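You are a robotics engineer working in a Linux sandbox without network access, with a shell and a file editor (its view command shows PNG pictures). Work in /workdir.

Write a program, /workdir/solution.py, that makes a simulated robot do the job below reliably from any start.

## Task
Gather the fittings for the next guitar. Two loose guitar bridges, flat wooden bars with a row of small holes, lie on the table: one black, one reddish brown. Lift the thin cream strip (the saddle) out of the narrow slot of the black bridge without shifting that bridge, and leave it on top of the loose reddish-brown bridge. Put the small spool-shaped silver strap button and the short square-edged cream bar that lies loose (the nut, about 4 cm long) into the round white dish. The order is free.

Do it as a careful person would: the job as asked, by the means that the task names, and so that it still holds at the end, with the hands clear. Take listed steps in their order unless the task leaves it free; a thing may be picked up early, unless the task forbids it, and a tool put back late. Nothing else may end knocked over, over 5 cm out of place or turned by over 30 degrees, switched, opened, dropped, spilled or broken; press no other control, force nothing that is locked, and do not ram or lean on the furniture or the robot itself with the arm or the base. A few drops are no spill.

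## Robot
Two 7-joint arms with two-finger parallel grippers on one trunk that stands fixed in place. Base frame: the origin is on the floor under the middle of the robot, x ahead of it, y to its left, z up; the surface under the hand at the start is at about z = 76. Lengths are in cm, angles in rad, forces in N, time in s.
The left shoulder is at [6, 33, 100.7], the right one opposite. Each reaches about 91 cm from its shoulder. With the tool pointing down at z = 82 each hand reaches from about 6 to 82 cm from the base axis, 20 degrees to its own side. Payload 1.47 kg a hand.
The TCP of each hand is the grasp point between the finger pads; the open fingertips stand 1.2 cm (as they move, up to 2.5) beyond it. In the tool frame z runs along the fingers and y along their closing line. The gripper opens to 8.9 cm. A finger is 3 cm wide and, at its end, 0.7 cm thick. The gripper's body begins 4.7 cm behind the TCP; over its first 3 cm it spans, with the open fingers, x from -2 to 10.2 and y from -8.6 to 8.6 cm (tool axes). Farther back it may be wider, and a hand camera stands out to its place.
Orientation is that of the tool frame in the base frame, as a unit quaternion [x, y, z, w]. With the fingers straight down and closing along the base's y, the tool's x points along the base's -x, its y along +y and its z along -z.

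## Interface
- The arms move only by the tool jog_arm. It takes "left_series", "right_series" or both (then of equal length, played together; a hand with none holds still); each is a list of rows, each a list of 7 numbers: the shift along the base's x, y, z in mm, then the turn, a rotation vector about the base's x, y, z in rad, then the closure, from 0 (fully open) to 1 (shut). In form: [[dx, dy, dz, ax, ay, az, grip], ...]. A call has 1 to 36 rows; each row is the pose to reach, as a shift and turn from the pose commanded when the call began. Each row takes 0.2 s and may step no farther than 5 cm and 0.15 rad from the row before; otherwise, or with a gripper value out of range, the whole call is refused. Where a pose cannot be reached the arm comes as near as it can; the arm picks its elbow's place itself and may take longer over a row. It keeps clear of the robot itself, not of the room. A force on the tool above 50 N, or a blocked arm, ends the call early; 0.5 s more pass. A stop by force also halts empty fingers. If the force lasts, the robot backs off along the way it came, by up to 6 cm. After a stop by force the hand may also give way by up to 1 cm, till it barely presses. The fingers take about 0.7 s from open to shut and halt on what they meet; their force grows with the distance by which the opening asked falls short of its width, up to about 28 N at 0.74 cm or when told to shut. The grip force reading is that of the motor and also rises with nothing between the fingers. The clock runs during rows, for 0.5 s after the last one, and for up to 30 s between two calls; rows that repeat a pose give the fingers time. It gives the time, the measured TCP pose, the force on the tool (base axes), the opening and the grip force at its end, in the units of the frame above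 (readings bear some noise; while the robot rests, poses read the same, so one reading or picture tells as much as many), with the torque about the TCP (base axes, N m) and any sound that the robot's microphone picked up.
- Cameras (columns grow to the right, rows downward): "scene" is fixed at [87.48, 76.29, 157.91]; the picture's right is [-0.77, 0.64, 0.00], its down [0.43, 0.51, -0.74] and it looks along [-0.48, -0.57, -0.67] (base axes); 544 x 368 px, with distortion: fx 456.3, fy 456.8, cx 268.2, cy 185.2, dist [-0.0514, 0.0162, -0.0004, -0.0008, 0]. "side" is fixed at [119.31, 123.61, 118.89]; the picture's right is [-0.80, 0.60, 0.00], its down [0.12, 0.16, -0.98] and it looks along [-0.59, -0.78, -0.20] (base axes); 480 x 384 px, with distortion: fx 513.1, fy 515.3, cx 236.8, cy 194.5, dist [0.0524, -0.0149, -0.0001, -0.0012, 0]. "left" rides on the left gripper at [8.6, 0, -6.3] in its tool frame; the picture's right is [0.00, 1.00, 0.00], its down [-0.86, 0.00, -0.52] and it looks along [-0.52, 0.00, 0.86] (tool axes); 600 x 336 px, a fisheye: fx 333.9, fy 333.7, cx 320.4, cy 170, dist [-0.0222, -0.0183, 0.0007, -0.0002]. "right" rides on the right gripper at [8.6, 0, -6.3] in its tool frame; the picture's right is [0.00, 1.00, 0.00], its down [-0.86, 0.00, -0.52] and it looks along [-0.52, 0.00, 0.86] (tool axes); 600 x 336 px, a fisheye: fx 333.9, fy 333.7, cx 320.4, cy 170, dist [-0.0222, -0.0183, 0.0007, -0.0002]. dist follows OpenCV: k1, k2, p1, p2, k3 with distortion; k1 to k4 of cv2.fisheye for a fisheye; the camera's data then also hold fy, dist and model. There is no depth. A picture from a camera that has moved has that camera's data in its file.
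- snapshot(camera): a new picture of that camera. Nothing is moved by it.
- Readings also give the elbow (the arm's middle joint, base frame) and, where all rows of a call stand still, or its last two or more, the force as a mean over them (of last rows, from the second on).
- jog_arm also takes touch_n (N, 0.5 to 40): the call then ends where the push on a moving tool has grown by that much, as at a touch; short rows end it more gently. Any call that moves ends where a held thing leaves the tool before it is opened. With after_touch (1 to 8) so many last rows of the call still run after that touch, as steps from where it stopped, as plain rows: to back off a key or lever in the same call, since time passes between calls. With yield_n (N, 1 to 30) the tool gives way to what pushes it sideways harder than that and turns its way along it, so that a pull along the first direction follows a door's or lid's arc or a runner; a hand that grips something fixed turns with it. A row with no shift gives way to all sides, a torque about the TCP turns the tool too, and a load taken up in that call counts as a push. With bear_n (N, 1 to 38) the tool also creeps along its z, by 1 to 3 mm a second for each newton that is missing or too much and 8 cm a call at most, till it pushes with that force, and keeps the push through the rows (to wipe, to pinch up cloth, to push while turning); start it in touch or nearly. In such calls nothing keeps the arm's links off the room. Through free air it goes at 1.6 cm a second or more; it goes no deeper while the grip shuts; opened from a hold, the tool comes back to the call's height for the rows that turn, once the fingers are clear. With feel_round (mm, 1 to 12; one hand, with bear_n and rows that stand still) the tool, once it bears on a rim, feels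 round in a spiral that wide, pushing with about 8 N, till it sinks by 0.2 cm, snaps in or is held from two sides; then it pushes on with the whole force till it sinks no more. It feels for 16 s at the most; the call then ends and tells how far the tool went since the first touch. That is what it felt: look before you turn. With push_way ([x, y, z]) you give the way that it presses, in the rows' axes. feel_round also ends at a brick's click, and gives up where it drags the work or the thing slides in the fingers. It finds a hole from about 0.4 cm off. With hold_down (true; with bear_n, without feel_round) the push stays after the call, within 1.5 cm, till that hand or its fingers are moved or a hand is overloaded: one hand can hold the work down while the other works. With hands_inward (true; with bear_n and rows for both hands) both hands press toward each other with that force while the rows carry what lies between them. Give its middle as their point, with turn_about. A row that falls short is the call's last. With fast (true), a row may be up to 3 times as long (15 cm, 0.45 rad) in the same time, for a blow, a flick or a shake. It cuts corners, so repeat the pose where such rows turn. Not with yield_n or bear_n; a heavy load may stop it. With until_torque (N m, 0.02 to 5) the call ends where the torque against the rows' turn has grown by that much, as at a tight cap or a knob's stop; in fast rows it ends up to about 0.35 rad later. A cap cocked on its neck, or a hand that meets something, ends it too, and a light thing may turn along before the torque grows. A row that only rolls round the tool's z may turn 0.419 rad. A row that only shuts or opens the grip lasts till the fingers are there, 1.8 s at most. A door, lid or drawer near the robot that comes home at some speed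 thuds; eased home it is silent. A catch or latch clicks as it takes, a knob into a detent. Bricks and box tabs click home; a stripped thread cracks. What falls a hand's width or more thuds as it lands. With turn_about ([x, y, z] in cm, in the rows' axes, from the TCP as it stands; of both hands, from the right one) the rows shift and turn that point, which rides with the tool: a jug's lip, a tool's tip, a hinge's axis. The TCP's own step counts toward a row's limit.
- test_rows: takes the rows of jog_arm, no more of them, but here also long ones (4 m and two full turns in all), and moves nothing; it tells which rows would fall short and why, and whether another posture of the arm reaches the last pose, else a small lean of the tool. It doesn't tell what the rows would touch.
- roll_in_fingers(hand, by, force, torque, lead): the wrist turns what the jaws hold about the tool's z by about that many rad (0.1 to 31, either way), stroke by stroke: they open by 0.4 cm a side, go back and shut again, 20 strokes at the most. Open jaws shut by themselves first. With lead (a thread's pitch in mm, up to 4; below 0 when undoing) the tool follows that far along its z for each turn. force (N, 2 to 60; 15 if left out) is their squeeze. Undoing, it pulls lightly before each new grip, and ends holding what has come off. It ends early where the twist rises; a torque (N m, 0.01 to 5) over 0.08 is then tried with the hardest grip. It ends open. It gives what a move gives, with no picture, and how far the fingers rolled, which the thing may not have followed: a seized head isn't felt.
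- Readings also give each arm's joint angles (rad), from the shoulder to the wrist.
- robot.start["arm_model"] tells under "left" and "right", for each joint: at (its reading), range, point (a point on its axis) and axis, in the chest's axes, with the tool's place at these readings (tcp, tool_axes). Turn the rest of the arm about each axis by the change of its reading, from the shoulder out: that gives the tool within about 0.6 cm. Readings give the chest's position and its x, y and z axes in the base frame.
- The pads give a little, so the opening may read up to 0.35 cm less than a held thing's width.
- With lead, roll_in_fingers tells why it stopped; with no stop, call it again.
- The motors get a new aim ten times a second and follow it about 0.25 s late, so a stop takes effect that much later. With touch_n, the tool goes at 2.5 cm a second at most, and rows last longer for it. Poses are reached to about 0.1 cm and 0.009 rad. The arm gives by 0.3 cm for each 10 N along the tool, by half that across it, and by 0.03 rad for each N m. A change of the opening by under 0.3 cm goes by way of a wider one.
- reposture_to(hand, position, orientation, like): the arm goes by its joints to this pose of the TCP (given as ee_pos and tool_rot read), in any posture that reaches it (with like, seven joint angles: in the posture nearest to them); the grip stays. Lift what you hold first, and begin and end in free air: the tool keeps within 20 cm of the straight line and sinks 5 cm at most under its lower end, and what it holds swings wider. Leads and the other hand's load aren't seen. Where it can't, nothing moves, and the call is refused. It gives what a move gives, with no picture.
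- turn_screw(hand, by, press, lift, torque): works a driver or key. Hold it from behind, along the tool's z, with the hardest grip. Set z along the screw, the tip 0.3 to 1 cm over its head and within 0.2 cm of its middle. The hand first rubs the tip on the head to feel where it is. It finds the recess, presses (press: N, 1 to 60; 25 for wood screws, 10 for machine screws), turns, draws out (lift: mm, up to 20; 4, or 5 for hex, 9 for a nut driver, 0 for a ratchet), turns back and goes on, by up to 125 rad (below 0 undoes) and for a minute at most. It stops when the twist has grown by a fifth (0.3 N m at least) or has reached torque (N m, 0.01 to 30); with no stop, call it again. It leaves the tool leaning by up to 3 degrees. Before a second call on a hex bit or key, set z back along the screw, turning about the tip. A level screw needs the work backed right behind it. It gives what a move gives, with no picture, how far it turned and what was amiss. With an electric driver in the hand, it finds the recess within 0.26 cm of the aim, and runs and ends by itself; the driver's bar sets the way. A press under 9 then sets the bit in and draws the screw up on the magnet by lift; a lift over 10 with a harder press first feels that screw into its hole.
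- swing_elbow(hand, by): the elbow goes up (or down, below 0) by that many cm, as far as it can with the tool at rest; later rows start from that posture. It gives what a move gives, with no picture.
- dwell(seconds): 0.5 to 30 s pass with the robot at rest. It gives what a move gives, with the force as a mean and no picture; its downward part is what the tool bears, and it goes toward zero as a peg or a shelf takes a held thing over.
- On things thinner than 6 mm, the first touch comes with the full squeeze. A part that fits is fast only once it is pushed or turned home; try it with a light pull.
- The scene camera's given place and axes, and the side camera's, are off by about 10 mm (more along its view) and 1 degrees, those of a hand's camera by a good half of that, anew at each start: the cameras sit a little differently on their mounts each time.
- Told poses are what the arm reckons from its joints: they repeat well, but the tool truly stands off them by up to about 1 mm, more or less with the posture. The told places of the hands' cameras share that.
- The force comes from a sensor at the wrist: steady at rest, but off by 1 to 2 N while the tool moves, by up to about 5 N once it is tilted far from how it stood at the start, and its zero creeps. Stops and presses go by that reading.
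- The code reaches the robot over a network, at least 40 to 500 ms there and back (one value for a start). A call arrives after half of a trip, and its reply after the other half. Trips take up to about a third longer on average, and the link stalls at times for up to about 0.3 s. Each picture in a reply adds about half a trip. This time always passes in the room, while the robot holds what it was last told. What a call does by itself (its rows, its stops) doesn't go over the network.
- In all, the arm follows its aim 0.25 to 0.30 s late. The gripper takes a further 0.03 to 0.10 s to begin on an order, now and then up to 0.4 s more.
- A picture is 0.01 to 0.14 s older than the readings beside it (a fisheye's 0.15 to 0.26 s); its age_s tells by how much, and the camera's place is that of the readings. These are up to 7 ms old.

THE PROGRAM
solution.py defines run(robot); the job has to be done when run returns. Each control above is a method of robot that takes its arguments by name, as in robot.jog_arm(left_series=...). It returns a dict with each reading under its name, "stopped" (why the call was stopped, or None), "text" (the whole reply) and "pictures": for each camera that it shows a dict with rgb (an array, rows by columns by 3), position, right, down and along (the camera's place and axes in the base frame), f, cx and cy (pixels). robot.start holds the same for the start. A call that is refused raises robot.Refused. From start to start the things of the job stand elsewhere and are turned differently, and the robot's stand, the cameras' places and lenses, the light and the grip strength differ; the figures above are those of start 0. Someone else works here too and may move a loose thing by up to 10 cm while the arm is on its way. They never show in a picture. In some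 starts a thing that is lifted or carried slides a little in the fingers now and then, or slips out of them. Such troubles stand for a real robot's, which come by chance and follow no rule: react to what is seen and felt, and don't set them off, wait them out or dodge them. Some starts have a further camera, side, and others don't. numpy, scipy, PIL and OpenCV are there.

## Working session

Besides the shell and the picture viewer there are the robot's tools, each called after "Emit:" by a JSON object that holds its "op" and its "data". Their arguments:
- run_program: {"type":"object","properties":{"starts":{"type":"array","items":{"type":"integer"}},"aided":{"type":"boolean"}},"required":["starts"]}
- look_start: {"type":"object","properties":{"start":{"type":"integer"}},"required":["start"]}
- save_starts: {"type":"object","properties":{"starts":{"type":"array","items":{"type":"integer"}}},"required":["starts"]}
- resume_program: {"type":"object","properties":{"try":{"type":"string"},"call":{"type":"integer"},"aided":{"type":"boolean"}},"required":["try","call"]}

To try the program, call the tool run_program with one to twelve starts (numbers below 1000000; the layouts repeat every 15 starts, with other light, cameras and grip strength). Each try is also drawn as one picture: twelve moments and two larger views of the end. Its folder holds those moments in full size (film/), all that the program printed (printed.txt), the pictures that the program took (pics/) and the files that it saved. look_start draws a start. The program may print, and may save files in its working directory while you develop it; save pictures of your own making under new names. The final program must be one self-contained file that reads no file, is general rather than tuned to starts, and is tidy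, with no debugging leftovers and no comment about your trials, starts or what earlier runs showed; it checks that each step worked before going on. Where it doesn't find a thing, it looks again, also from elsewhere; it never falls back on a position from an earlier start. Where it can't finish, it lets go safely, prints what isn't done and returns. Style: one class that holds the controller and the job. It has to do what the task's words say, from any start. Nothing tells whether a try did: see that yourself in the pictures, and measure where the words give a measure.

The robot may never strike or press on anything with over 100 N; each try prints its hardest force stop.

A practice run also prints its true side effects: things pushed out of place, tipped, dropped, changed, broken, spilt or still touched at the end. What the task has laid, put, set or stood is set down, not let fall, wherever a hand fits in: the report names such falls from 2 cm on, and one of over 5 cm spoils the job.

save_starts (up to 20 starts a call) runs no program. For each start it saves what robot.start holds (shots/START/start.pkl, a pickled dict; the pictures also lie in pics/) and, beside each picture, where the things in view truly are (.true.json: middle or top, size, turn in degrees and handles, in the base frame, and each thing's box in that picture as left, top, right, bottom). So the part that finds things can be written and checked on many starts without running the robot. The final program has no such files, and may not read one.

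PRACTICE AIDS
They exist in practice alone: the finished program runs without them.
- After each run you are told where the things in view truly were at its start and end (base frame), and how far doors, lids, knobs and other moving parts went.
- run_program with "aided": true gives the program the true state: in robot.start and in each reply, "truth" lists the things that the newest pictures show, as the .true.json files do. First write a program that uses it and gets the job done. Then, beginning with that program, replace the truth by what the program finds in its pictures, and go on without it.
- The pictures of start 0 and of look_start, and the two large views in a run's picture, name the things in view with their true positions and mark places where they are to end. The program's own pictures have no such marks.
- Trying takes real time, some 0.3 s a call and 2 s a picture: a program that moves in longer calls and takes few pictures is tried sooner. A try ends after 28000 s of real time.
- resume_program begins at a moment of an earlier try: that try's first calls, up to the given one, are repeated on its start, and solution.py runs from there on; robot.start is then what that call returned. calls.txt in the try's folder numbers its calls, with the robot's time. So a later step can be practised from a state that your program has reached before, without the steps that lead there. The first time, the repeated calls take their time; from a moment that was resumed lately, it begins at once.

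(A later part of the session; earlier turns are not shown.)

```bash
cd /workdir && sed -n 1,420p dev/main.py
```

```text
"""Gather guitar fittings: nut and strap button into the dish, the saddle onto the rosewood bridge.

Everything is found with the hand cameras, which are first calibrated against the table and the
fingers. Heights are found by touch. A hand pose is (x, y, z, yaw) with the tool pointing down;
the hand camera then stands back from the fingers, against the yaw direction. Lengths are in cm.
"""
from types import SimpleNamespace

import cv2
import numpy as np
from scipy import ndimage, sparse
from scipy.optimize import least_squares
from scipy.sparse.csgraph import dijkstra
from scipy.spatial.transform import Rotation

HANDS = ("left", "right")
OTHER = {"left": "right", "right": "left"}
GOALS = {"nut": "dish", "button": "dish", "saddle": "rosewood"}
TABLE = 76.0

# Arm and gripper.
ARM_SPAN, WRIST_OUT, WRIST_UP = 64.3, 7.6, 24.7
FULL_OPENING, LOOK_OPENING = 8.9, 2.5
FINGER_FRONT, FINGER_THICK = 1.3, 0.75
CARRY_GAP = 4.4  # under a carried thing: just over the dish's rim
TOUCH = 2.5  # N

# Colours as (ln R/G, ln G/B).
WOOD, CREAM, ROSE = np.array([0.11, 0.24]), np.array([-0.02, 0.04]), np.array([0.30, -0.05])

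# Length, width and height of each way a bar can lie; "seated" is the saddle in its slot.
BARS = {"nut": (4.3, 0.9, 0.6), "nut on edge": (4.3, 0.6, 0.9), "seated": (7.2, 0.3, 0.4),
        "upright": (7.2, 0.3, 0.9), "flat": (7.2, 0.9, 0.3), "rosewood": (17.0, 4.0, 0.55)}
LOOSE_LIES = {"nut": ("nut", "nut on edge"), "saddle": ("flat", "upright")}
BUTTON = (2.3, 1.5)
RIM, DISH_HEIGHT, DISH_FLOOR = 3.27, 3.5, 0.8
ROSEWOOD_TOP, EBONY_TOP = 0.9, 1.1
HOLE_PITCH, HOLE_ASIDE = 1.08, 1.3
# Half length, half width and height of what a finger must not land on; the ebony bridge is measured from its slot.
OBSTACLES = {"dish": (3.9, 3.9, DISH_HEIGHT), "rosewood": (8.7, 2.2, ROSEWOOD_TOP), "ebony": (7.2, 2.8, EBONY_TOP),
             "nut": (2.3, 0.6, 0.6), "button": (1.3, 0.9, 1.5)}
SURE, LIKELY = 0.55, 0.35  # detection scores

# Overlapping views, turned against each other, for calibration and search; then views from elsewhere.
SURVEY = {"right": [(30, -12, 106, 0.0), (56, -10, 101, -0.3), (62, -6, 99, -1.5), (66, -12, 96, -2.7)],
          "left": [(62, 18, 100, -0.6), (64, 16, 99, -1.6), (58, 6, 101, -2.7), (48, -2, 98, -1.7)]}
WIDER_SURVEY = {"right": [(44, -2, 104, -1.6), (46, -24, 104, -1.6), (46, -42, 104, -2.2), (58, -26, 100, -3.0)],
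                "left": [(44, 4, 104, -2.2), (64, 2, 96, -1.6), (64, 30, 101, -1.2), (58, 28, 104, -0.4)]}
GRID = np.dstack(np.meshgrid(np.arange(10.0, 91), np.arange(-65.0, 56)))  # 1 cm cells for routes


def axis(yaw):
    """Unit vector(s) in the table's plane."""
    return np.stack([np.cos(yaw), np.sin(yaw)], -1)


def wrap(angle, period=2 * np.pi):
    return (angle + period / 2) % period - period / 2


def distance(a, b):
    return np.linalg.norm(np.asarray(a)[..., :2] - np.asarray(b)[..., :2], axis=-1)


def placed(poses, local):
    """Points given in a thing's own axes, for each of its poses (x, y, yaw)."""
    poses, local = np.atleast_2d(poses), np.asarray(local)
    along, across = axis(poses[:, 2:]), axis(poses[:, 2:] + np.pi / 2)
    return poses[:, None, :2] + local[..., :1] * along + local[..., 1:] * across


def mean_seen(values):
    """Mean over the last axis that leaves out what was hidden (NaN)."""
    seen = np.isfinite(values)
    return np.where(seen, values, 0).sum(-1) / np.maximum(seen.sum(-1), 1)


def likeness(tone, tint, spread):
    return np.exp(-((tone[..., 1:] - tint) ** 2).sum(-1) / spread ** 2)


def peaks(poses, scores, apart, count):
    order, best = np.argsort(-scores), []
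    while len(order) and len(best) < count:
        best.append(poses[order[0]])
        order = order[distance(poses[order], best[-1]) > apart]
    return best


def fingertip(opening):
    """How far the fingertips stand beyond the TCP; they swing on 5.5 cm links."""
    return np.sqrt(5.5 ** 2 - (opening / 2 - 0.88) ** 2) - 2.98


class FittingsJob:
    """The controller and the job. A step that fails raises RuntimeError and is tried afresh."""

    def __init__(self, robot):
        self.robot, self.state = robot, robot.start
        self.aim, self.closure, self.shoulder, self.wrist_sign, self.mount = {}, {}, {}, {}, {}
        for hand in HANDS:
            self.aim[hand] = self.measured(hand)
            self.closure[hand] = 0.0
            model, picture = robot.start["arm_model"][hand], robot.start["pictures"][hand]
            self.shoulder[hand] = np.add(model["point"][0], robot.start["chest position"])
            self.wrist_sign[hand] = np.sign(model["axis"][6][2])
            tool = Rotation.from_quat(robot.start[hand + "_tool_rot"]).as_matrix()
            self.mount[hand] = (tool.T @ np.subtract(picture["position"], robot.start[hand + "_ee_pos"]),
                                tool.T @ np.c_[picture["right"], picture["down"], picture["along"]])
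        self.camera_fix = {hand: np.zeros(6) for hand in HANDS}
        self.colour_cast = {hand: np.zeros(2) for hand in HANDS}
        self.overview = {}  # each hand's calibration views
        self.bench = np.zeros(GRID.shape[:2], bool)
        self.known = {}  # where each thing was last seen, put or lost
        self.in_dish = {}
        self.handled, self.doubted = set(), set()
        self.misses = {item: [] for item in GOALS}  # hand poses at which a grip failed
        self.parked = set()
        self.held = None

    # ------------------------------------------------------------------ motion

    def measured(self, hand):
        tool = Rotation.from_quat(self.state[hand + "_tool_rot"]).as_matrix()
        return np.r_[self.state[hand + "_ee_pos"], np.arctan2(-tool[1, 0], -tool[0, 0])]

    def opening(self, hand):
        return self.state[hand + "_width"]

    def bearing(self, hand, point):
        d = np.asarray(point)[..., :2] - self.shoulder[hand][:2]
        return np.arctan2(d[..., 1], d[..., 0])

    def reach(self, hand, z=TABLE + 7.5):
        return WRIST_OUT + np.sqrt(ARM_SPAN ** 2 - (z + WRIST_UP - self.shoulder[hand][2]) ** 2)

    def reaches(self, hand, xy):
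        return distance(xy, self.shoulder[hand]) <= self.reach(hand)

    def within_reach(self, hand, pose):
        pose, shoulder = np.array(pose, float), self.shoulder[hand][:2]
        pose[:2] = shoulder + (pose[:2] - shoulder) * min(1, self.reach(hand, pose[2]) / distance(pose, shoulder))
        return pose

    def series(self, hand, poses):
        steps = (np.array(poses) - self.aim[hand]).tolist()
        return {hand + "_series": [[10 * x, 10 * y, 10 * z, 0.0, 0.0, yaw, self.closure[hand]] for x, y, z, yaw in steps]}

    def jog(self, hand, poses, touch=None):
        """Plays the poses; tells whether a touch ended them. Raises if stopped otherwise or the load is lost."""
        self.parked.discard(hand)
        for first in range(0, len(poses), 36):
            rows = np.array(poses[first:first + 36])
            self.state = self.robot.jog_arm(**self.series(hand, rows), **({"touch_n": touch} if touch else {}))
            stopped, reached, aim = self.state["stopped"], self.measured(hand), rows[-1]
            reached[3] = aim[3] + wrap(reached[3] - aim[3])
            touched = bool(touch and stopped and "left the tool" not in stopped)
            if touched:
                aim[2] = reached[2]
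            astray = np.linalg.norm(reached[:3] - aim[:3]) > 0.45 or abs(reached[3] - aim[3]) > 0.05
            self.aim[hand] = reached if astray or (stopped and not touched) else aim
            self.check_load(hand)
            if touched:
                return True
            if stopped or astray:
                raise RuntimeError(stopped or f"the {hand} hand fell short of its pose")
        return False

    def check_load(self, hand):
        if self.held and self.held.hand == hand and self.opening(hand) < 0.45 * self.held.width:
            item, self.held = self.held.item, None
            self.known[item] = SimpleNamespace(kind="lost", xy=self.aim[hand][:2], yaw=None, top=TABLE + 0.5)
            raise RuntimeError("it slipped out of the fingers")

    def path(self, hand, waypoints, speed):
        """Eased straight legs, along which the wrist's own angle changes evenly."""
        poses, a = [], self.aim[hand]
        for b in (self.within_reach(hand, w) for w in waypoints):
            swing = self.bearing(hand, b) - self.bearing(hand, a)
            turn = b[3] - a[3] - swing
            count = int(np.ceil(max(2, np.linalg.norm(b[:3] - a[:3]) / speed, (abs(turn) + 1.5 * abs(swing)) / 0.09)))
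            t = (1 - np.cos(np.linspace(0, np.pi, count + 1)[1:])) / 2
            points = a[:3] + np.outer(t, b[:3] - a[:3])
            poses.extend(np.c_[points, a[3] + t * turn + self.bearing(hand, points) - self.bearing(hand, a)])
            a = b
        return poses

    def glide(self, hand, *waypoints, speed=3.0):
        self.jog(hand, self.path(hand, waypoints, speed))

    def rise(self, hand, z, speed=2.0):
        x, y, now, yaw = self.aim[hand]
        if z > now + 0.05:
            self.glide(hand, (x, y, z, yaw), speed=speed)

    def wrist_angle(self, hand, pose):
        """The last joint's angle to be expected at a pose; it ends at about +-3.05."""
        now = self.wrist_sign[hand] * self.state[hand + "_joint angles"][6]
        return now + pose[3] - self.aim[hand][3] - self.bearing(hand, pose) + self.bearing(hand, self.aim[hand])

    def easy_yaw(self, hand, xy):
        """The yaw at xy that needs least turning while the wrist stays well off its ends."""
        angle = self.wrist_angle(hand, np.r_[xy, 0, 0])
        return np.clip(self.wrist_angle(hand, self.aim[hand]), -2.0, 2.0) - angle

    def travel(self, hand, options, route, speed=3.0):
        """Goes to the handiest reachable one of the poses; route(pose) gives the points on the way."""
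        turned = [self.within_reach(hand, np.r_[p[:3], self.aim[hand][3] + wrap(p[3] - self.aim[hand][3]) + k * 2 * np.pi])
                  for p in options for k in (-1, 0, 1)]
        turned = [p for p in turned if abs(self.wrist_angle(hand, p)) < 3.5]
        turned.sort(key=lambda p: 0.1 * abs(p[3] - self.aim[hand][3]) + max(0, abs(self.wrist_angle(hand, p)) - 2.3))
        elbow_up = abs(self.state[hand + "_joint angles"][2]) < 0.9
        for pose in turned if elbow_up or self.held else ():
            points = np.array([self.aim[hand][:3], *route(pose), pose[:3]])
            gone = np.cumsum(distance(points[1:], points[:-1]) + 1e-3)
            swing = self.bearing(hand, points[1:]) - self.bearing(hand, points[0])
            yaws = self.aim[hand][3] + swing + gone / gone[-1] * (pose[3] - self.aim[hand][3] - swing[-1])
            poses = self.path(hand, np.c_[points[1:], yaws], speed)
            trial = poses[::-(len(poses) // 30 + 1)][::-1]
            if "every row is in reach" in self.robot.test_rows(**self.series(hand, trial))["text"]:
                return self.jog(hand, poses)
        if self.held:
            raise RuntimeError("no way to carry it there")
        self.reposture(hand, turned[0])

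    def reposture(self, hand, pose):
        """Goes to the pose from high above, in the posture with the elbow straight up."""
        try:
            self.rise(hand, TABLE + 24)
        except RuntimeError:
            if self.aim[hand][2] < TABLE + 14:
                raise
        above = self.within_reach(hand, np.r_[pose[:2], max(pose[2], TABLE + 24), pose[3]])
        bearing, sign = self.bearing(hand, above), self.wrist_sign[hand]
        like = np.array([-sign * bearing, 0.3, 0, 1.7, 0, 1.3, sign * wrap(pose[3] - bearing + np.pi)])
        turn = Rotation.from_euler("z", pose[3]) * Rotation.from_quat([0, 1, 0, 0])
        self.state = self.robot.reposture_to(hand=hand, position=above[:3].tolist(), orientation=turn.as_quat().tolist(),
                                             like=like.tolist())
        self.aim[hand] = self.measured(hand)
        self.glide(hand, np.r_[pose[:3], self.aim[hand][3] + wrap(pose[3] - self.aim[hand][3])])

    def fly(self, hand, *options):
        """Travels over everything on the bench, and higher for a long way beyond it."""
        start = self.aim[hand]

        def route(pose):
            beyond = self.beyond_bench(start) or self.beyond_bench(pose)
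            far = distance(start, pose) > 6 or abs(pose[3] - start[3]) > 0.5
            z = max(start[2], pose[2], TABLE + (16 if beyond and far else 9))
            return [np.r_[p[:2], z] for p in (start, pose) if z > p[2] + 1]

        self.travel(hand, options, route)

    def park(self, hand):
        if hand not in self.parked:
            xy = self.shoulder[hand][:2] + (42, 30 * np.sign(self.shoulder[hand][1]))
            self.rise(hand, TABLE + 16)
            self.fly(hand, np.r_[xy, TABLE + 28, self.easy_yaw(hand, xy)])
            self.parked.add(hand)

    def set_opening(self, hand, width, wait=False):
        self.closure[hand] = float(np.clip(1 - width / FULL_OPENING, 0, 1))
        if wait:
            self.jog(hand, [self.aim[hand]])

    def feel_down(self, hand, expected, force=TOUCH):
        """Lowers the hand to a touch, slowest near the expected height. Gives the height, or None."""
        last = None
        for _ in range(4):
            x, y, z, yaw = self.aim[hand]
            rows = []
            while z > expected - 0.7:
                z -= 0.25 if z > expected + 0.7 else 0.1
                rows.append((x, y, z, yaw))
            if not self.jog(hand, rows, touch=force):
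                return None
            z = self.aim[hand][2]
            if z < expected + 0.3 or (last is not None and last - z < 0.15):  # an early touch must repeat
                break
            last = z
        return z

    # ------------------------------------------------------------------ routes

    def beyond_bench(self, point):
        return not self.bench.any() or point[0] > GRID[self.bench][:, 0].max()

    def map_bench(self, views):
        plans = [self.chart(view, GRID.mean((0, 1)), np.ptp(GRID, axis=(0, 1)) / 2, TABLE, res=1.0) for view in views]
        wood = np.zeros_like(self.bench)
        for plan in plans:
            like = likeness(plan.tone, WOOD, 0.11) > 0.5
            if like.any():
                wood |= like & (plan.tone[..., 0] > np.median(plan.tone[like][:, 0]) - 0.35)
        labels, count = ndimage.label(ndimage.binary_opening(wood | self.bench, iterations=2))
        if count:
            cells = np.argwhere(labels == 1 + np.bincount(labels.ravel())[1:].argmax())[:, ::-1].astype(np.int32)
            self.bench = cv2.fillConvexPoly(np.zeros(wood.shape, np.uint8), cv2.convexHull(cells), 1) > 0

    def carry_route(self, hand, goal, avoid_dish):
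        """Corners of a short way that keeps a load over the bench or the table behind it."""
        support = self.bench | (GRID[..., 0] >= GRID[self.bench][:, 0].max(initial=0))
        cost = 1 + 6 * np.clip(1 - ndimage.distance_transform_edt(support) / 7, 0, 1) ** 2 + 20 * ~support
        cost += 100 * ~self.reaches(hand, GRID)
        if avoid_dish and "dish" in self.known:
            cost += 4 * np.clip((9 - distance(GRID, self.known["dish"].xy)) / 3, 0, 1)
        index = np.arange(cost.size).reshape(cost.shape)
        links = []
        for di, dj in ((0, 1), (1, 0), (1, 1), (1, -1), (1, 2), (2, 1), (1, -2), (2, -1)):
            a, b = index[:-2, 2:-2].ravel(), np.roll(index, (-di, -dj), (0, 1))[:-2, 2:-2].ravel()
            links.append(np.c_[np.hypot(di, dj) * (cost.flat[a] + cost.flat[b]), a, b])
        weight, a, b = np.vstack(links).T
        graph = sparse.csr_matrix((weight, (a.astype(int), b.astype(int))), (cost.size, cost.size))
        cells = [distance(GRID, self.aim[hand]).argmin()]
        before = dijkstra(graph, False, distance(GRID, goal).argmin(), return_predecessors=True)[1]
        while before[cells[-1]] >= 0:
            cells.append(before[cells[-1]])
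        return cv2.approxPolyDP(GRID.reshape(-1, 2)[cells].astype(np.float32), 2.0, False)[1:-1, 0]

    def free_spot(self, near, hands):
        """A bare place on the bench that the hands reach."""
        room = ndimage.distance_transform_edt(self.bench)
        for name, thing in self.known.items():
            if not self.held or name != self.held.item:
                stretch = np.linspace(-6, 6, 7) * (name == "rosewood")
                for point in placed(np.r_[thing.xy, thing.yaw or 0], np.c_[stretch, 0 * stretch])[0]:
                    room = np.minimum(room, distance(GRID, point) - (3.5 if name == "dish" else 2.5))
        for hand in hands:
            room = np.minimum(room, 2 * (self.reach(hand) - distance(GRID, self.shoulder[hand])))
        return GRID.reshape(-1, 2)[(np.minimum(room, 7) - 0.03 * distance(GRID, near)).argmax()]

    # ------------------------------------------------------------------ cameras

    def look(self, hand):
        return self.make_view(hand, self.robot.snapshot(camera=hand)["pictures"][hand], self.opening(hand))

    @staticmethod
    def make_view(hand, picture, opening):
        return SimpleNamespace(
            hand=hand, opening=opening, rgb=np.asarray(picture["rgb"], np.float32),
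            told=(np.array(picture["position"]), np.c_[picture["right"], picture["down"], picture["along"]]),
            focal=np.array([picture["f"], picture["fy"]]), centre=np.array([picture["cx"], picture["cy"]]),
            bend=np.r_[np.array(picture["dist"])[::-1], 1])

    @staticmethod
    def corrected(place, fix):
        return place[0] + place[1] @ fix[:3], place[1] @ Rotation.from_rotvec(fix[3:]).as_matrix()

    def eye(self, view):
        return self.corrected(view.told, self.camera_fix[view.hand])

    def eye_in_tool(self, view):
        return self.corrected(self.mount[view.hand], self.camera_fix[view.hand])

    @staticmethod
    def pixels(view, eye, points):
        q = (np.asarray(points) - eye[0]) @ eye[1]
        r = np.hypot(q[..., 0], q[..., 1]) + 1e-9
        angle = np.minimum(np.arctan2(r, q[..., 2]), 1.4)
        return view.centre + view.focal * q[..., :2] * (angle * np.polyval(view.bend, angle ** 2) / r)[..., None]

    @staticmethod
    def rays(view, pixels):
        p = (pixels - view.centre) / view.focal
        angle = bent = np.linalg.norm(p, axis=-1, keepdims=True) + 1e-9
        for _ in range(8):
            angle = bent / np.polyval(view.bend, angle ** 2)
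        return np.concatenate([p * np.sin(angle) / bent, np.cos(angle)], -1)

    def unhidden(self, view, margin):
        """The pixels that show neither the fingers nor what they hold."""
        mask = (view.rgb.max(2) > 0).astype(np.uint8)
        half, tip = view.opening / 2, fingertip(view.opening)
        boxes = [(1.5, (side * half, side * (half + thick)), (tip - front, tip - back)) for side in (-1, 1)
                 for thick, front, back in ((FINGER_THICK, 0, 2.2), (1.3, 1.9, 5), (2.2, 4.2, 6))]
        if self.held and self.held.hand == view.hand:
            boxes.append((self.held.overhang, (-half, half), (tip + self.held.below, tip - 1)))
        for length, ys, zs in boxes:
            corners = [(x, y, z) for x in (-length, length) for y in ys for z in zs]
            outline = self.pixels(view, self.eye_in_tool(view), corners).round().astype(np.int32)
            cv2.fillConvexPoly(mask, cv2.convexHull(outline), 0)
        return cv2.erode(mask, np.ones((2 * margin + 1,) * 2, np.uint8))

    def tones(self, hand, rgb):
        """Log brightness and the two colour ratios, freed of the camera's cast; glaring white counts as cream."""
        r, g, b = np.moveaxis(np.log(rgb + 8), -1, 0)
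        tint = np.dstack([r - g, g - b]) - self.colour_cast[hand]
        glare = np.clip((rgb.min(2, keepdims=True) - 215) / 30, 0, 1)
        return np.dstack([(r + g + b) / 3, tint + glare * (CREAM - tint)]).astype(np.float32)

    def chart(self, view, centre, half, z, yaw=0.0, res=None, margin=4):
        """The view as seen from straight above, true to scale for things at the height z."""
        eye = self.eye(view)
        height = eye[0][2] - z
        res = res or float(np.clip(height / 330, 0.05, 0.1))
        u, v = (np.arange(-int(h / res), int(h / res) + 1) * res for h in np.broadcast_to(half, 2))
        xy = np.asarray(centre)[:2] + u[None, :, None] * axis(yaw) + v[:, None, None] * axis(yaw + np.pi / 2)
        at = self.pixels(view, eye, np.dstack([xy, np.full(xy.shape[:2], z)])).astype(np.float32)
        rgb = cv2.remap(view.rgb, at, None, cv2.INTER_LINEAR, borderMode=cv2.BORDER_REPLICATE)
        rgb = cv2.GaussianBlur(rgb, (0, 0), 0.7)
        seen = (cv2.remap(self.unhidden(view, margin), at, None, cv2.INTER_NEAREST) > 0) & (distance(xy, eye[0]) < 1.6 * height)
        tone = self.tones(view.hand, rgb)
        tone[~seen] = np.nan
        return SimpleNamespace(rgb=rgb, tone=tone, seen=seen, xy=xy, u=u, v=v, res=res, z=z, eye=eye[0])

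    @staticmethod
    def sample(plan, image, xy):
        """Values of one of an unturned chart's images at sets of points; NaN where hidden."""
        at = ((xy - plan.xy[0, 0]) / plan.res).astype(np.float32)
        return np.concatenate([cv2.remap(image, at[k:k + 20000], None, cv2.INTER_LINEAR, borderValue=(np.nan,) * 4)
                               for k in range(0, len(at), 20000)])

    # ------------------------------------------------------------------ calibration

    def survey(self, hand, poses):
        if not self.held:
            self.set_opening(hand, LOOK_OPENING)
        views = []
        for pose in poses:
            self.fly(hand, np.array(pose, float))
```

```bash
cd /workdir && sed -n 420,760p dev/main.py
```

```text
            self.fly(hand, np.array(pose, float))
            views.append(self.look(hand))
        return views

    def take_hand(self, hand):
        """Clears the other arm away and, the first time, calibrates this one's camera."""
        self.park(OTHER[hand])
        if hand not in self.overview:
            views = self.survey(hand, SURVEY[hand])
            self.calibrate(views)
            self.balance_colours(views)
            self.map_bench(views)
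            self.overview[hand] = views

    def balance_colours(self, views):
        hand = views[0].hand
        rgb = np.vstack([cv2.blur(view.rgb, (5, 5))[::4, ::4] for view in views])
        tints = self.tones(hand, rgb)[(rgb.min(2) > 50) & (rgb.max(2) < 245)][:, 1:]
        wood = WOOD
        for radius in (0.14, 0.1, 0.07, 0.05):
            near = distance(tints, wood) < radius
            if near.sum() > 200:
                wood = np.median(tints[near], 0)
        self.colour_cast[hand] += wood - WOOD

    def matching_rays(self, views, search):
        """Rays, in each camera's axes, to the spots of the table that two views share."""
        eyes = [self.eye(view) for view in views]
        middle = np.mean([place[:2] + axes[:2, 2] * (TABLE - place[2]) / axes[2, 2] for place, axes in eyes], 0)
        plans = [self.chart(view, middle, 30, TABLE, res=0.1, margin=4 + search // 2) for view in views]
        first, second = (cv2.GaussianBlur(np.sqrt(plan.rgb.mean(2)), (0, 0), 0.7) for plan in plans)
        span = search + 10
        both = np.pad((plans[0].seen & plans[1].seen)[span:-span, span:-span], span).astype(np.uint8)
        corners = cv2.goodFeaturesToTrack(first, 200, 0.004, 8, mask=cv2.erode(both, np.ones((21, 21))), blockSize=9)
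        spots = []
        for u, v in [] if corners is None else corners[:, 0].astype(int):
            fit = cv2.matchTemplate(second[v - span:v + span + 1, u - span:u + span + 1],
                                    first[v - 10:v + 11, u - 10:u + 11], cv2.TM_CCOEFF_NORMED)
            j, i = np.unravel_index(fit.argmax(), fit.shape)
            if fit[j, i] > 0.85 and 0 < i < 2 * search and 0 < j < 2 * search:
                top = fit[j - 1:j + 2, i - 1:i + 2]
                down, right = np.gradient(top)
                mixed = (right[2, 1] - right[0, 1]) / 2
                sharpness = -np.array([[np.diff(top[1], 2)[0], mixed], [mixed, np.diff(top[:, 1], 2)[0]]])
                if np.linalg.eigvalsh(sharpness)[0] > 0.012:
                    shift = np.array([i, j]) - search + np.linalg.solve(sharpness, [right[1, 1], down[1, 1]])
                    spots.append([(u, v), (u, v) + shift])
        xy = plans[0].xy[0, 0] + plans[0].res * np.reshape(spots, (-1, 2, 2))
        points = np.dstack([xy, np.full(xy.shape[:2], TABLE)])
        return [(points[:, k] - place) @ axes for k, (place, axes) in enumerate(eyes)]

    def finger_rays(self, views):
        """Rays to the two fingers' tips and outer edges, which stay dark in all views; or None."""
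        grey, view = np.max([view.rgb.max(2) for view in views], 0), views[0]
        middle = view.opening / 2 + FINGER_THICK / 2

        def edge(line):
            """Where a line of pixels goes from light to dark."""
            k = int(np.argmax(line < line.min() + 25))
            if k < 5 or k + 3 >= len(line) or line[k - 5] < line.min() + 45:
                return np.nan
            return k - 4.5 + np.clip((line[k - 4:k + 3] - line[k + 3]) / (line[k - 5] - line[k + 3]), 0, 1).sum()

        marks = []
        for side in (-1, 1):
            u, v = self.pixels(view, self.eye_in_tool(view), (FINGER_FRONT, side * middle, fingertip(view.opening))).astype(int)
            tip = v - 30 + edge(cv2.blur(grey, (5, 1))[v - 30:v + 30, u - 12:u + 13].min(1))
            if np.isnan(tip):
                return None
            rows, columns = int(tip) + np.arange(7, 23, 2), u + side * np.arange(40, -15, -1)
            outer = np.array([(columns[0] - side * edge(grey[row - 1:row + 2, columns].mean(0)), row) for row in rows])
            outer = outer[np.isfinite(outer[:, 0])]
            if len(outer) < 3:
                return None
            flank = np.median(outer, 0)
            marks.append([(flank[0] - side * 7, tip), flank])
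        return self.rays(view, np.array(marks))

    def finger_errors(self, view, rays, fix):
        """How far the fingers seem off the tool's midline, off their known spread and off their known tip."""
        place, axes = self.corrected(self.mount[view.hand], fix)
        ways = rays @ axes.T
        points = place + ways * (FINGER_FRONT - place[0]) / ways[..., :1]
        left, right = points[:, 1, 1]
        return np.array([(left + right) / 2, (right - left - view.opening) / 2 - FINGER_THICK,
                         points[:, 0, 2].mean() - fingertip(view.opening)])

    def calibrate(self, views):
        """Finds how the camera really sits on the hand, so that all views agree about the table."""
        hand = views[0].hand

        def residuals(fix, pairs, fingers, slack):
            parts = [fix / np.repeat([0.6, 0.01], 3)]
            for pair, rays in pairs:
                hits, slopes = [], []
                for view, ray in zip(pair, rays):
                    place, axes = self.corrected(view.told, fix)
                    ways = ray @ axes.T
                    slopes.append(ways[:, :2] / ways[:, 2:])
                    hits.append(place[:2] + slopes[-1] * (TABLE - place[2]))
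                gap, shear = hits[0] - hits[1], slopes[1] - slopes[0]
                size = np.linalg.norm(shear, axis=1) + 1e-9
                parts.append((gap[:, 0] * shear[:, 1] - gap[:, 1] * shear[:, 0]) / size / (0.04 * slack))
                parts.append((gap * shear).sum(1) / size / (np.hypot(0.04, 0.12 * size) * slack))  # may be height
            if fingers is not None:
                parts.append(np.repeat(self.finger_errors(views[0], fingers, fix) / [0.02, 0.04, 0.06] / slack, [100, 10, 40]))
            return np.concatenate(parts)

        for search, slacks in ((28, (20, 6, 2)), (8, (6, 2, 1))):
            pairs = [((a, b), self.matching_rays((a, b), search)) for k, a in enumerate(views) for b in views[:k]]
            fingers = self.finger_rays(views)
            for slack in slacks:
                self.camera_fix[hand] = least_squares(residuals, self.camera_fix[hand], loss="cauchy",
                                                      x_scale=np.repeat([1, 0.03], 3), args=(pairs, fingers, slack)).x

    # ------------------------------------------------------------------ finding things

    def bar_guesses(self, plan, length, width):
        """Poses of a bar that has one of the chart's straight edges for a long side."""
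        light = np.log(plan.rgb + 8)
        guesses = [np.zeros((0, 3))]
        for image in (light[..., 2] * 100 - 305, (light[..., 0] - light[..., 1]) * 400 + 100):
            lines = cv2.createLineSegmentDetector().detect(np.clip(image, 0, 255).astype(np.uint8))[0]
            for a, b in [] if lines is None else plan.xy[0, 0] + lines.reshape(-1, 2, 2) * plan.res:
                size, middle = distance(a, b), (a + b) / 2
                if size > 0.22 * length and np.isfinite(self.sample(plan, plan.tone, np.array([[a, middle, b]]))).any():
                    yaw, slack = np.arctan2(*(b - a)[::-1]), abs(length - size) / 2 + 0.3
                    local = [(t, side * (width / 2 + extra)) for t in np.arange(-slack, slack, 0.1 + length / 70)
                             for side in (-1, 1) for extra in (0, 0.12)]
                    guesses.append(np.c_[placed(np.r_[middle, yaw], local)[0], np.full(len(local), yaw)])
        return np.vstack(guesses)

    def bar_scores(self, plan, image, poses, kind):
        """0 to 1: the bar's colour inside its outline, and something else all round it."""
        length, width, _ = BARS[kind]
        gap = 1.6 * plan.res + 0.012 * length + 0.03 * width
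        inset = min(gap, width / 2)
        border = np.array([(t * (length / 2 - 0.3), s * width / 2, 0, s) for s in (-1, 1) for t in np.linspace(-1, 1, 10)]
                          + [(s * length / 2, t * (width - inset), s, 0) for s in (-1, 1) for t in (-0.25, 0, 0.25)])
        depth = np.where(border[:, 2:3] != 0, 1.6 * gap, inset)
        inner = self.sample(plan, image, placed(poses, border[:, :2] - border[:, 2:] * depth))
        outer = self.sample(plan, image, placed(poses, border[:, :2] + border[:, 2:] * np.maximum(depth, gap)))
        if kind == "rosewood":
            fit, contrast = inner, inner * (1 - outer)
        else:
            uneven = inner[..., 0] - mean_seen(inner[..., 0])[:, None]
            fit = likeness(inner, CREAM, 0.12) * np.exp(-(uneven / 0.25) ** 2)
            step = (inner - outer) / [0.13, 0.04, 0.04]
            contrast = (1 - 1 / (1 + (step ** 2).sum(-1))) * np.exp(-(np.minimum(step[..., 0], 0) / 1.5) ** 2)
        sides, ends = contrast[:, :20].reshape(-1, 2, 10), (contrast * fit)[:, 20:].reshape(-1, 2, 3)
        end_seen = np.isfinite(ends).sum(2) > 1
        end_score = np.where(end_seen, mean_seen(ends), 1).min(1) * np.array([0, 0.7, 1])[end_seen.sum(1)]
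        enough_seen = np.clip(np.isfinite(sides).mean((1, 2)) / 0.25 - 1, 0, 1)
        return mean_seen(sides).prod(1) ** 0.75 * np.sqrt(end_score) * mean_seen(fit) * enough_seen

    def fit_edges(self, view, pose, kind, z):
        """Centres a bar's pose between its edges, to a fraction of a pixel."""
        length, width, _ = BARS[kind]
        for _ in range(2):
            plan = self.chart(view, pose, (0.55 * length + 0.6, width / 2 + 0.6), z, pose[2], 0.025)
            u, v, tone = plan.u, plan.v, np.dstack([np.exp(plan.tone[..., 0] - 5), plan.tone[..., 1:]])
            middles = []
            for columns in np.array_split(np.nonzero(abs(u) < length / 2 - 0.3)[0], 12):
                slope, edges = np.gradient(tone[:, columns].mean(1), axis=0), []
                for side in (-1, 1):
                    near = abs(v - side * width / 2) < 0.2 + 0.04 * width
                    weight = np.maximum(-side * slope[near, 0], 0) ** 2 if width < 0.5 else (slope[near] ** 2).sum(1)
                    edges.append(weight @ v[near] / (weight.sum() + 1e-12))
                if np.isfinite(edges).all():
                    middles.append((u[columns].mean(), np.mean(edges)))
            if len(middles) < 4:
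                break
            along, across = np.array(middles).T
            turn, offset = least_squares(lambda p: p[0] * along + p[1] - across, [0, np.median(across)],
                                         loss="cauchy", f_scale=0.02).x
            slope = (np.gradient(tone[abs(v - np.clip(offset, -0.3, 0.3)) < 0.3 * width].mean(0), axis=0) ** 2).sum(1)
            windows = [(side, abs(u - side * length / 2) < 0.25 + 0.05 * length) for side in (-1, 1)]
            shifts = [u[near][slope[near].argmax()] - side * length / 2 for side, near in windows if np.isfinite(slope[near]).all()]
            pose = np.r_[placed(pose, [(np.mean(shifts or [0]), offset)])[0, 0], pose[2] + turn]
        return pose

    def find_bars(self, view, kind, centre, half, base=0.0):
        length, width, height = BARS[kind]
        plan = self.chart(view, centre, np.add(half, length / 2 + 1), TABLE + base + height)
        guesses = self.bar_guesses(plan, length, width)
        if not len(guesses):
            return []
        image = plan.tone
        if kind == "rosewood":  # its colour, drawn over its holes, its slot and what lies on it
            image = ndimage.grey_closing(np.nan_to_num(likeness(plan.tone, ROSE, 0.15)), int(1.2 / plan.res))
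            image = np.where(plan.seen, np.clip(1.8 * image - 0.3, 0, 1), np.nan).astype(np.float32)
        nudges = np.mgrid[-2:2:5j, -1:1:5j, -1:1:5j].reshape(3, -1).T
        ring = [(t * (length / 2 + 0.6), side * (width / 2 + 0.8)) for t in np.linspace(-1, 1, 9) for side in (-1, 1)]
        found = []
        for pose in peaks(guesses, self.bar_scores(plan, image, guesses, kind), width / 2 + 1.5, 8):
            for size in (0.16, 0.07):
                poses = np.c_[placed(pose, nudges[:, :2] * size)[0], pose[2] + nudges[:, 2] * size * 2.5 / length]
                scores = self.bar_scores(plan, image, poses, kind)
                pose = poses[scores.argmax()]
            if scores.max() > 0.15:
                around = self.sample(plan, plan.tone, placed(pose, ring))[0]
                pose = self.fit_edges(view, pose, kind, plan.z)
                found.append(SimpleNamespace(
                    kind=kind, xy=pose[:2], yaw=pose[2], base=TABLE + base, top=plan.z, score=scores.max(),
                    on_wood=mean_seen(np.maximum(likeness(around, WOOD, 0.11), likeness(around, ROSE, 0.13)))))
        return found

    def hole_row(self, view, saddle, lifted=0.0):
        """0 to 1: how plainly a bridge's row of six holes runs beside the saddle's place."""
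        plan = self.chart(view, saddle.xy, 6, saddle.base + lifted)
        light = plan.tone[..., 0].copy()
        row = np.array([(k * HOLE_PITCH / 2, 0) for k in range(-6, 7)])
        shifts = [(t, side * HOLE_ASIDE + s) for side in (-1, 1) for t in np.linspace(-0.4, 0.4, 9) for s in (-0.15, 0, 0.15)]
        values = self.sample(plan, light, placed(np.r_[saddle.xy, saddle.yaw], row + np.array(shifts)[:, None]))
        depth = np.clip((np.minimum(values[:, :-1:2], values[:, 2::2]) - values[:, 1::2]) / 0.2, -1, 1)
        return max(0.0, (np.nansum(depth, 1) / np.maximum(np.isfinite(depth).sum(1), 3)).max())

    def find_dish(self, view, centre, half):
        """Looks for the rim: a colourless ring that is lighter than both its sides."""
        plan = self.chart(view, centre, np.add(half, RIM + 1), TABLE + DISH_HEIGHT)
        white = np.log(cv2.GaussianBlur(plan.rgb.min(2), (0, 0), 0.06 / plan.res) + 8)
        white[~plan.seen] = np.nan
        plain = likeness(plan.tone, [-0.02, 0.01], 0.15).astype(np.float32)
        ways = axis(np.linspace(0, 2 * np.pi, 24, endpoint=False))

        def scores_at(centres):
            inner, rim, outer = (self.sample(plan, white, centres[:, None] + r * ways) for r in (RIM - 0.5, RIM, RIM + 0.5))
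            ridge = (np.clip((rim - inner) / 0.2, -1, 1) + np.clip((rim - outer) / 0.2, -1, 1)) / 2
            ridge *= self.sample(plan, plain, centres[:, None] + RIM * ways)
            return mean_seen(ridge) * np.clip(np.isfinite(ridge).mean(1) / 0.25 - 1, 0, 1)

        stride = int(0.3 / plan.res)
        centres, nudges = plan.xy[::stride, ::stride].reshape(-1, 2), np.mgrid[-3:4, -3:4].reshape(2, -1).T
        found = []
        for xy in peaks(centres, scores_at(centres), 2, 3):
            for size in (0.1, 0.04):
                scores = scores_at(xy + nudges * size)
                weight = np.exp((scores - scores.max()) / 0.02)
                xy = xy + size * weight @ nudges / weight.sum()
            found.append(SimpleNamespace(kind="dish", xy=xy, yaw=None, top=plan.z, score=scores.max()))
        return found

    def dish_contents(self, view, dish):
        """The parts on the dish's smooth grey floor, each with the direction to the free side of it."""
        plan = self.chart(view, dish.xy, RIM, TABLE + DISH_FLOOR + 0.7, res=0.05)
        radius = np.where(plan.seen, distance(plan.xy, dish.xy), np.inf)
        tone, contents = np.nan_to_num(plan.tone), {}
        warmth = cv2.GaussianBlur(tone[..., 1:].sum(2), (0, 0), 1.5)
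        cream = ndimage.binary_opening((radius < 2.6) & (warmth > np.percentile(warmth[radius < 2.4], 40) + 0.06), iterations=4)
        if cream.sum() * plan.res ** 2 > 1.8:
            offsets = plan.xy[cream] - dish.xy
            across = np.linalg.eigh(np.cov(offsets.T))[1][:, 0]
            contents["nut"] = across * (-1 if offsets.mean(0) @ across > 0 else 1)
        glints = cv2.morphologyEx(tone[..., 0], cv2.MORPH_TOPHAT, np.ones((9, 9)))
        glints = cv2.GaussianBlur(glints * ((radius < 2.3) & ~ndimage.binary_dilation(cream, iterations=5)), (0, 0), 10)
        if glints.max() > 0.04:
            contents["button"] = dish.xy - plan.xy.reshape(-1, 2)[glints.argmax()]
        return {item: np.arctan2(way[1], way[0]) for item, way in contents.items()}

    @staticmethod
    def spool_shape(yaw, slope):
        """Chart points on a button, and just outside its outline, seen at a slope; yaw None: stood on end."""
        length, diameter = BUTTON
        angles = np.linspace(0, 2 * np.pi, 24, endpoint=False)
        if yaw is None:
            along, side, up = np.eye(3)[[2, 0, 1]]
        else:
            along, side, up = np.r_[axis(yaw), 0], np.r_[axis(yaw + np.pi / 2), 0], np.array([0, 0, 1])
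        round_it = axis(angles[::2]) @ np.array([side, up])
        body = np.vstack([t * along + r * round_it for t, r in ((-1, 0.6), (-0.5, 0.2), (0, 0.5), (0.5, 0.2), (1, 0.6))])
        normals = np.c_[axis(angles), -axis(angles) @ slope]
        lengthwise = normals @ along
        outward = normals - np.outer(lengthwise, along)
        outward /= np.linalg.norm(outward, axis=1, keepdims=True) + 1e-9
        rim = np.outer(np.tanh(4 * lengthwise), along) * length / 2 + outward * diameter / 2
        return body[:, :2] - np.outer(body[:, 2], slope), rim[:, :2] - np.outer(rim[:, 2], slope) + 0.2 * axis(angles)

    def find_button(self, view, centre, half, base=0.0):
        """Fits the spool's outline to small colourless patches of dark and glint that stand out from the ground."""
        plan = self.chart(view, centre, np.add(half, 3), TABLE + base + BUTTON[1] / 2)
        small = cv2.resize(plan.rgb, None, fx=plan.res / 0.25, fy=plan.res / 0.25, interpolation=cv2.INTER_AREA)
        ground = cv2.resize(cv2.medianBlur(small.astype(np.uint8), 21), plan.rgb.shape[1::-1]).astype(np.float32)
        change = plan.tone - self.tones(view.hand, ground)
        odd = (1 - np.exp(-((change / [0.55, 0.16, 0.16]) ** 2).sum(-1) ** 1.5)).astype(np.float32)
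        weight = np.nan_to_num(odd * np.where(change[..., 0] < 0, 1, 0.4) * likeness(plan.tone, [0, 0.05], 0.3))
        spot = cv2.GaussianBlur(weight, (0, 0), 0.5 / plan.res) - cv2.GaussianBlur(weight, (0, 0), 1.5 / plan.res)
        detail = abs(plan.rgb.mean(2) - cv2.GaussianBlur(plan.rgb.mean(2), (0, 0), 0.25 / plan.res))
        nudges = np.mgrid[-4:5, -4:5].reshape(2, -1).T

        def best_fit(xy, size, yaws):
            fits, centres = [], (xy + nudges * size)[:, None]
            for yaw in yaws:
                body, outline = self.spool_shape(yaw, (xy - plan.eye[:2]) / (plan.z - plan.eye[2]))
                inside, outside = (self.sample(plan, odd, centres + points) for points in (body, outline))
                scores = np.nan_to_num(inside).mean(1) - np.nan_to_num(outside, nan=0.4).mean(1) - 0.06 * (yaw is None)
                fits.append((scores.max(), centres[scores.argmax(), 0], yaw, body, outline))
            return max(fits, key=lambda fit: fit[0])

        found = []
        for xy in peaks(plan.xy[spot > 0.1], spot[spot > 0.1], 2, 12):
            _, xy, yaw, _, _ = best_fit(xy, 0.15, [None, *np.radians(np.arange(0, 180, 12))])
            score, xy, yaw, body, outline = best_fit(xy, 0.04, [None] if yaw is None else yaw + np.radians(np.arange(-12, 13, 2)))
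            inside, around = (self.sample(plan, plan.tone, (xy + points)[None])[0] for points in (body, 1.2 * outline))
            if score > 0.15 and np.isfinite(inside).mean() > 0.8 and np.isfinite(around).mean() > 0.5:
                floor = np.nanmedian(around, 0)
                alone = mean_seen(np.exp(-(((around - floor) / [0.6, 0.2, 0.2]) ** 2).sum(1)))
                darker = floor[0] - np.nanpercentile(inside[:, 0], 30)
                sparkle = np.nanpercentile(self.sample(plan, detail, (xy + 0.7 * body)[None]), 60) / np.exp(floor[0])
                signs = [(score - 0.3) / 0.5, (alone - 0.45) / 0.35, darker / 0.4, (sparkle - 0.02) / 0.05]
                score = np.clip(signs, 0, 1).prod() * likeness(np.nanmedian(inside, 0), [0, 0.05], 0.4)
                found.append(SimpleNamespace(
                    kind="button", xy=xy, yaw=yaw, base=TABLE + base, top=TABLE + base + BUTTON[yaw is not None],
                    score=score, on_wood=mean_seen(likeness(around, WOOD, 0.11))))
        return found

    def find(self, name, view, centre, half):
        """Candidates for a thing within reach, best first, weighed by what they lie on."""
        last = self.known[name] if name in self.handled else None
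        if name == "dish":
            found = self.find_dish(view, centre, half)
        elif name == "button":
            found = self.find_button(view, centre, half)
        elif name == "saddle":
            found = self.find_bars(view, "seated", centre, half, EBONY_TOP)
        else:
            found = self.find_bars(view, name, centre, half)
        if last and name in LOOSE_LIES:  # it may lie on the table or on a bridge
            found += [thing for kind in LOOSE_LIES[name] for thing in self.find_bars(view, kind, centre, half, 0.5)]
        for thing in found:
            if thing.kind == "seated":
                thing.score *= min(1, 0.2 + self.hole_row(view, thing)) * (1 - 0.7 * thing.on_wood)
            elif name in GOALS:
                may_lie_elsewhere = last and distance(thing.xy, last.xy) < 15
                thing.score *= np.interp(thing.on_wood, [0.15, 0.55], [0.95 if may_lie_elsewhere else 0.45, 1])
                if "dish" in self.known and distance(thing.xy, self.known["dish"].xy) < RIM + 0.4:
                    thing.score *= 0.5
        found = [t for t in found if any(distance(t.xy, self.shoulder[h]) < self.reach(h) + 3 for h in HANDS)]
        return self.distinct(found)

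    @staticmethod
    def distinct(found):
```

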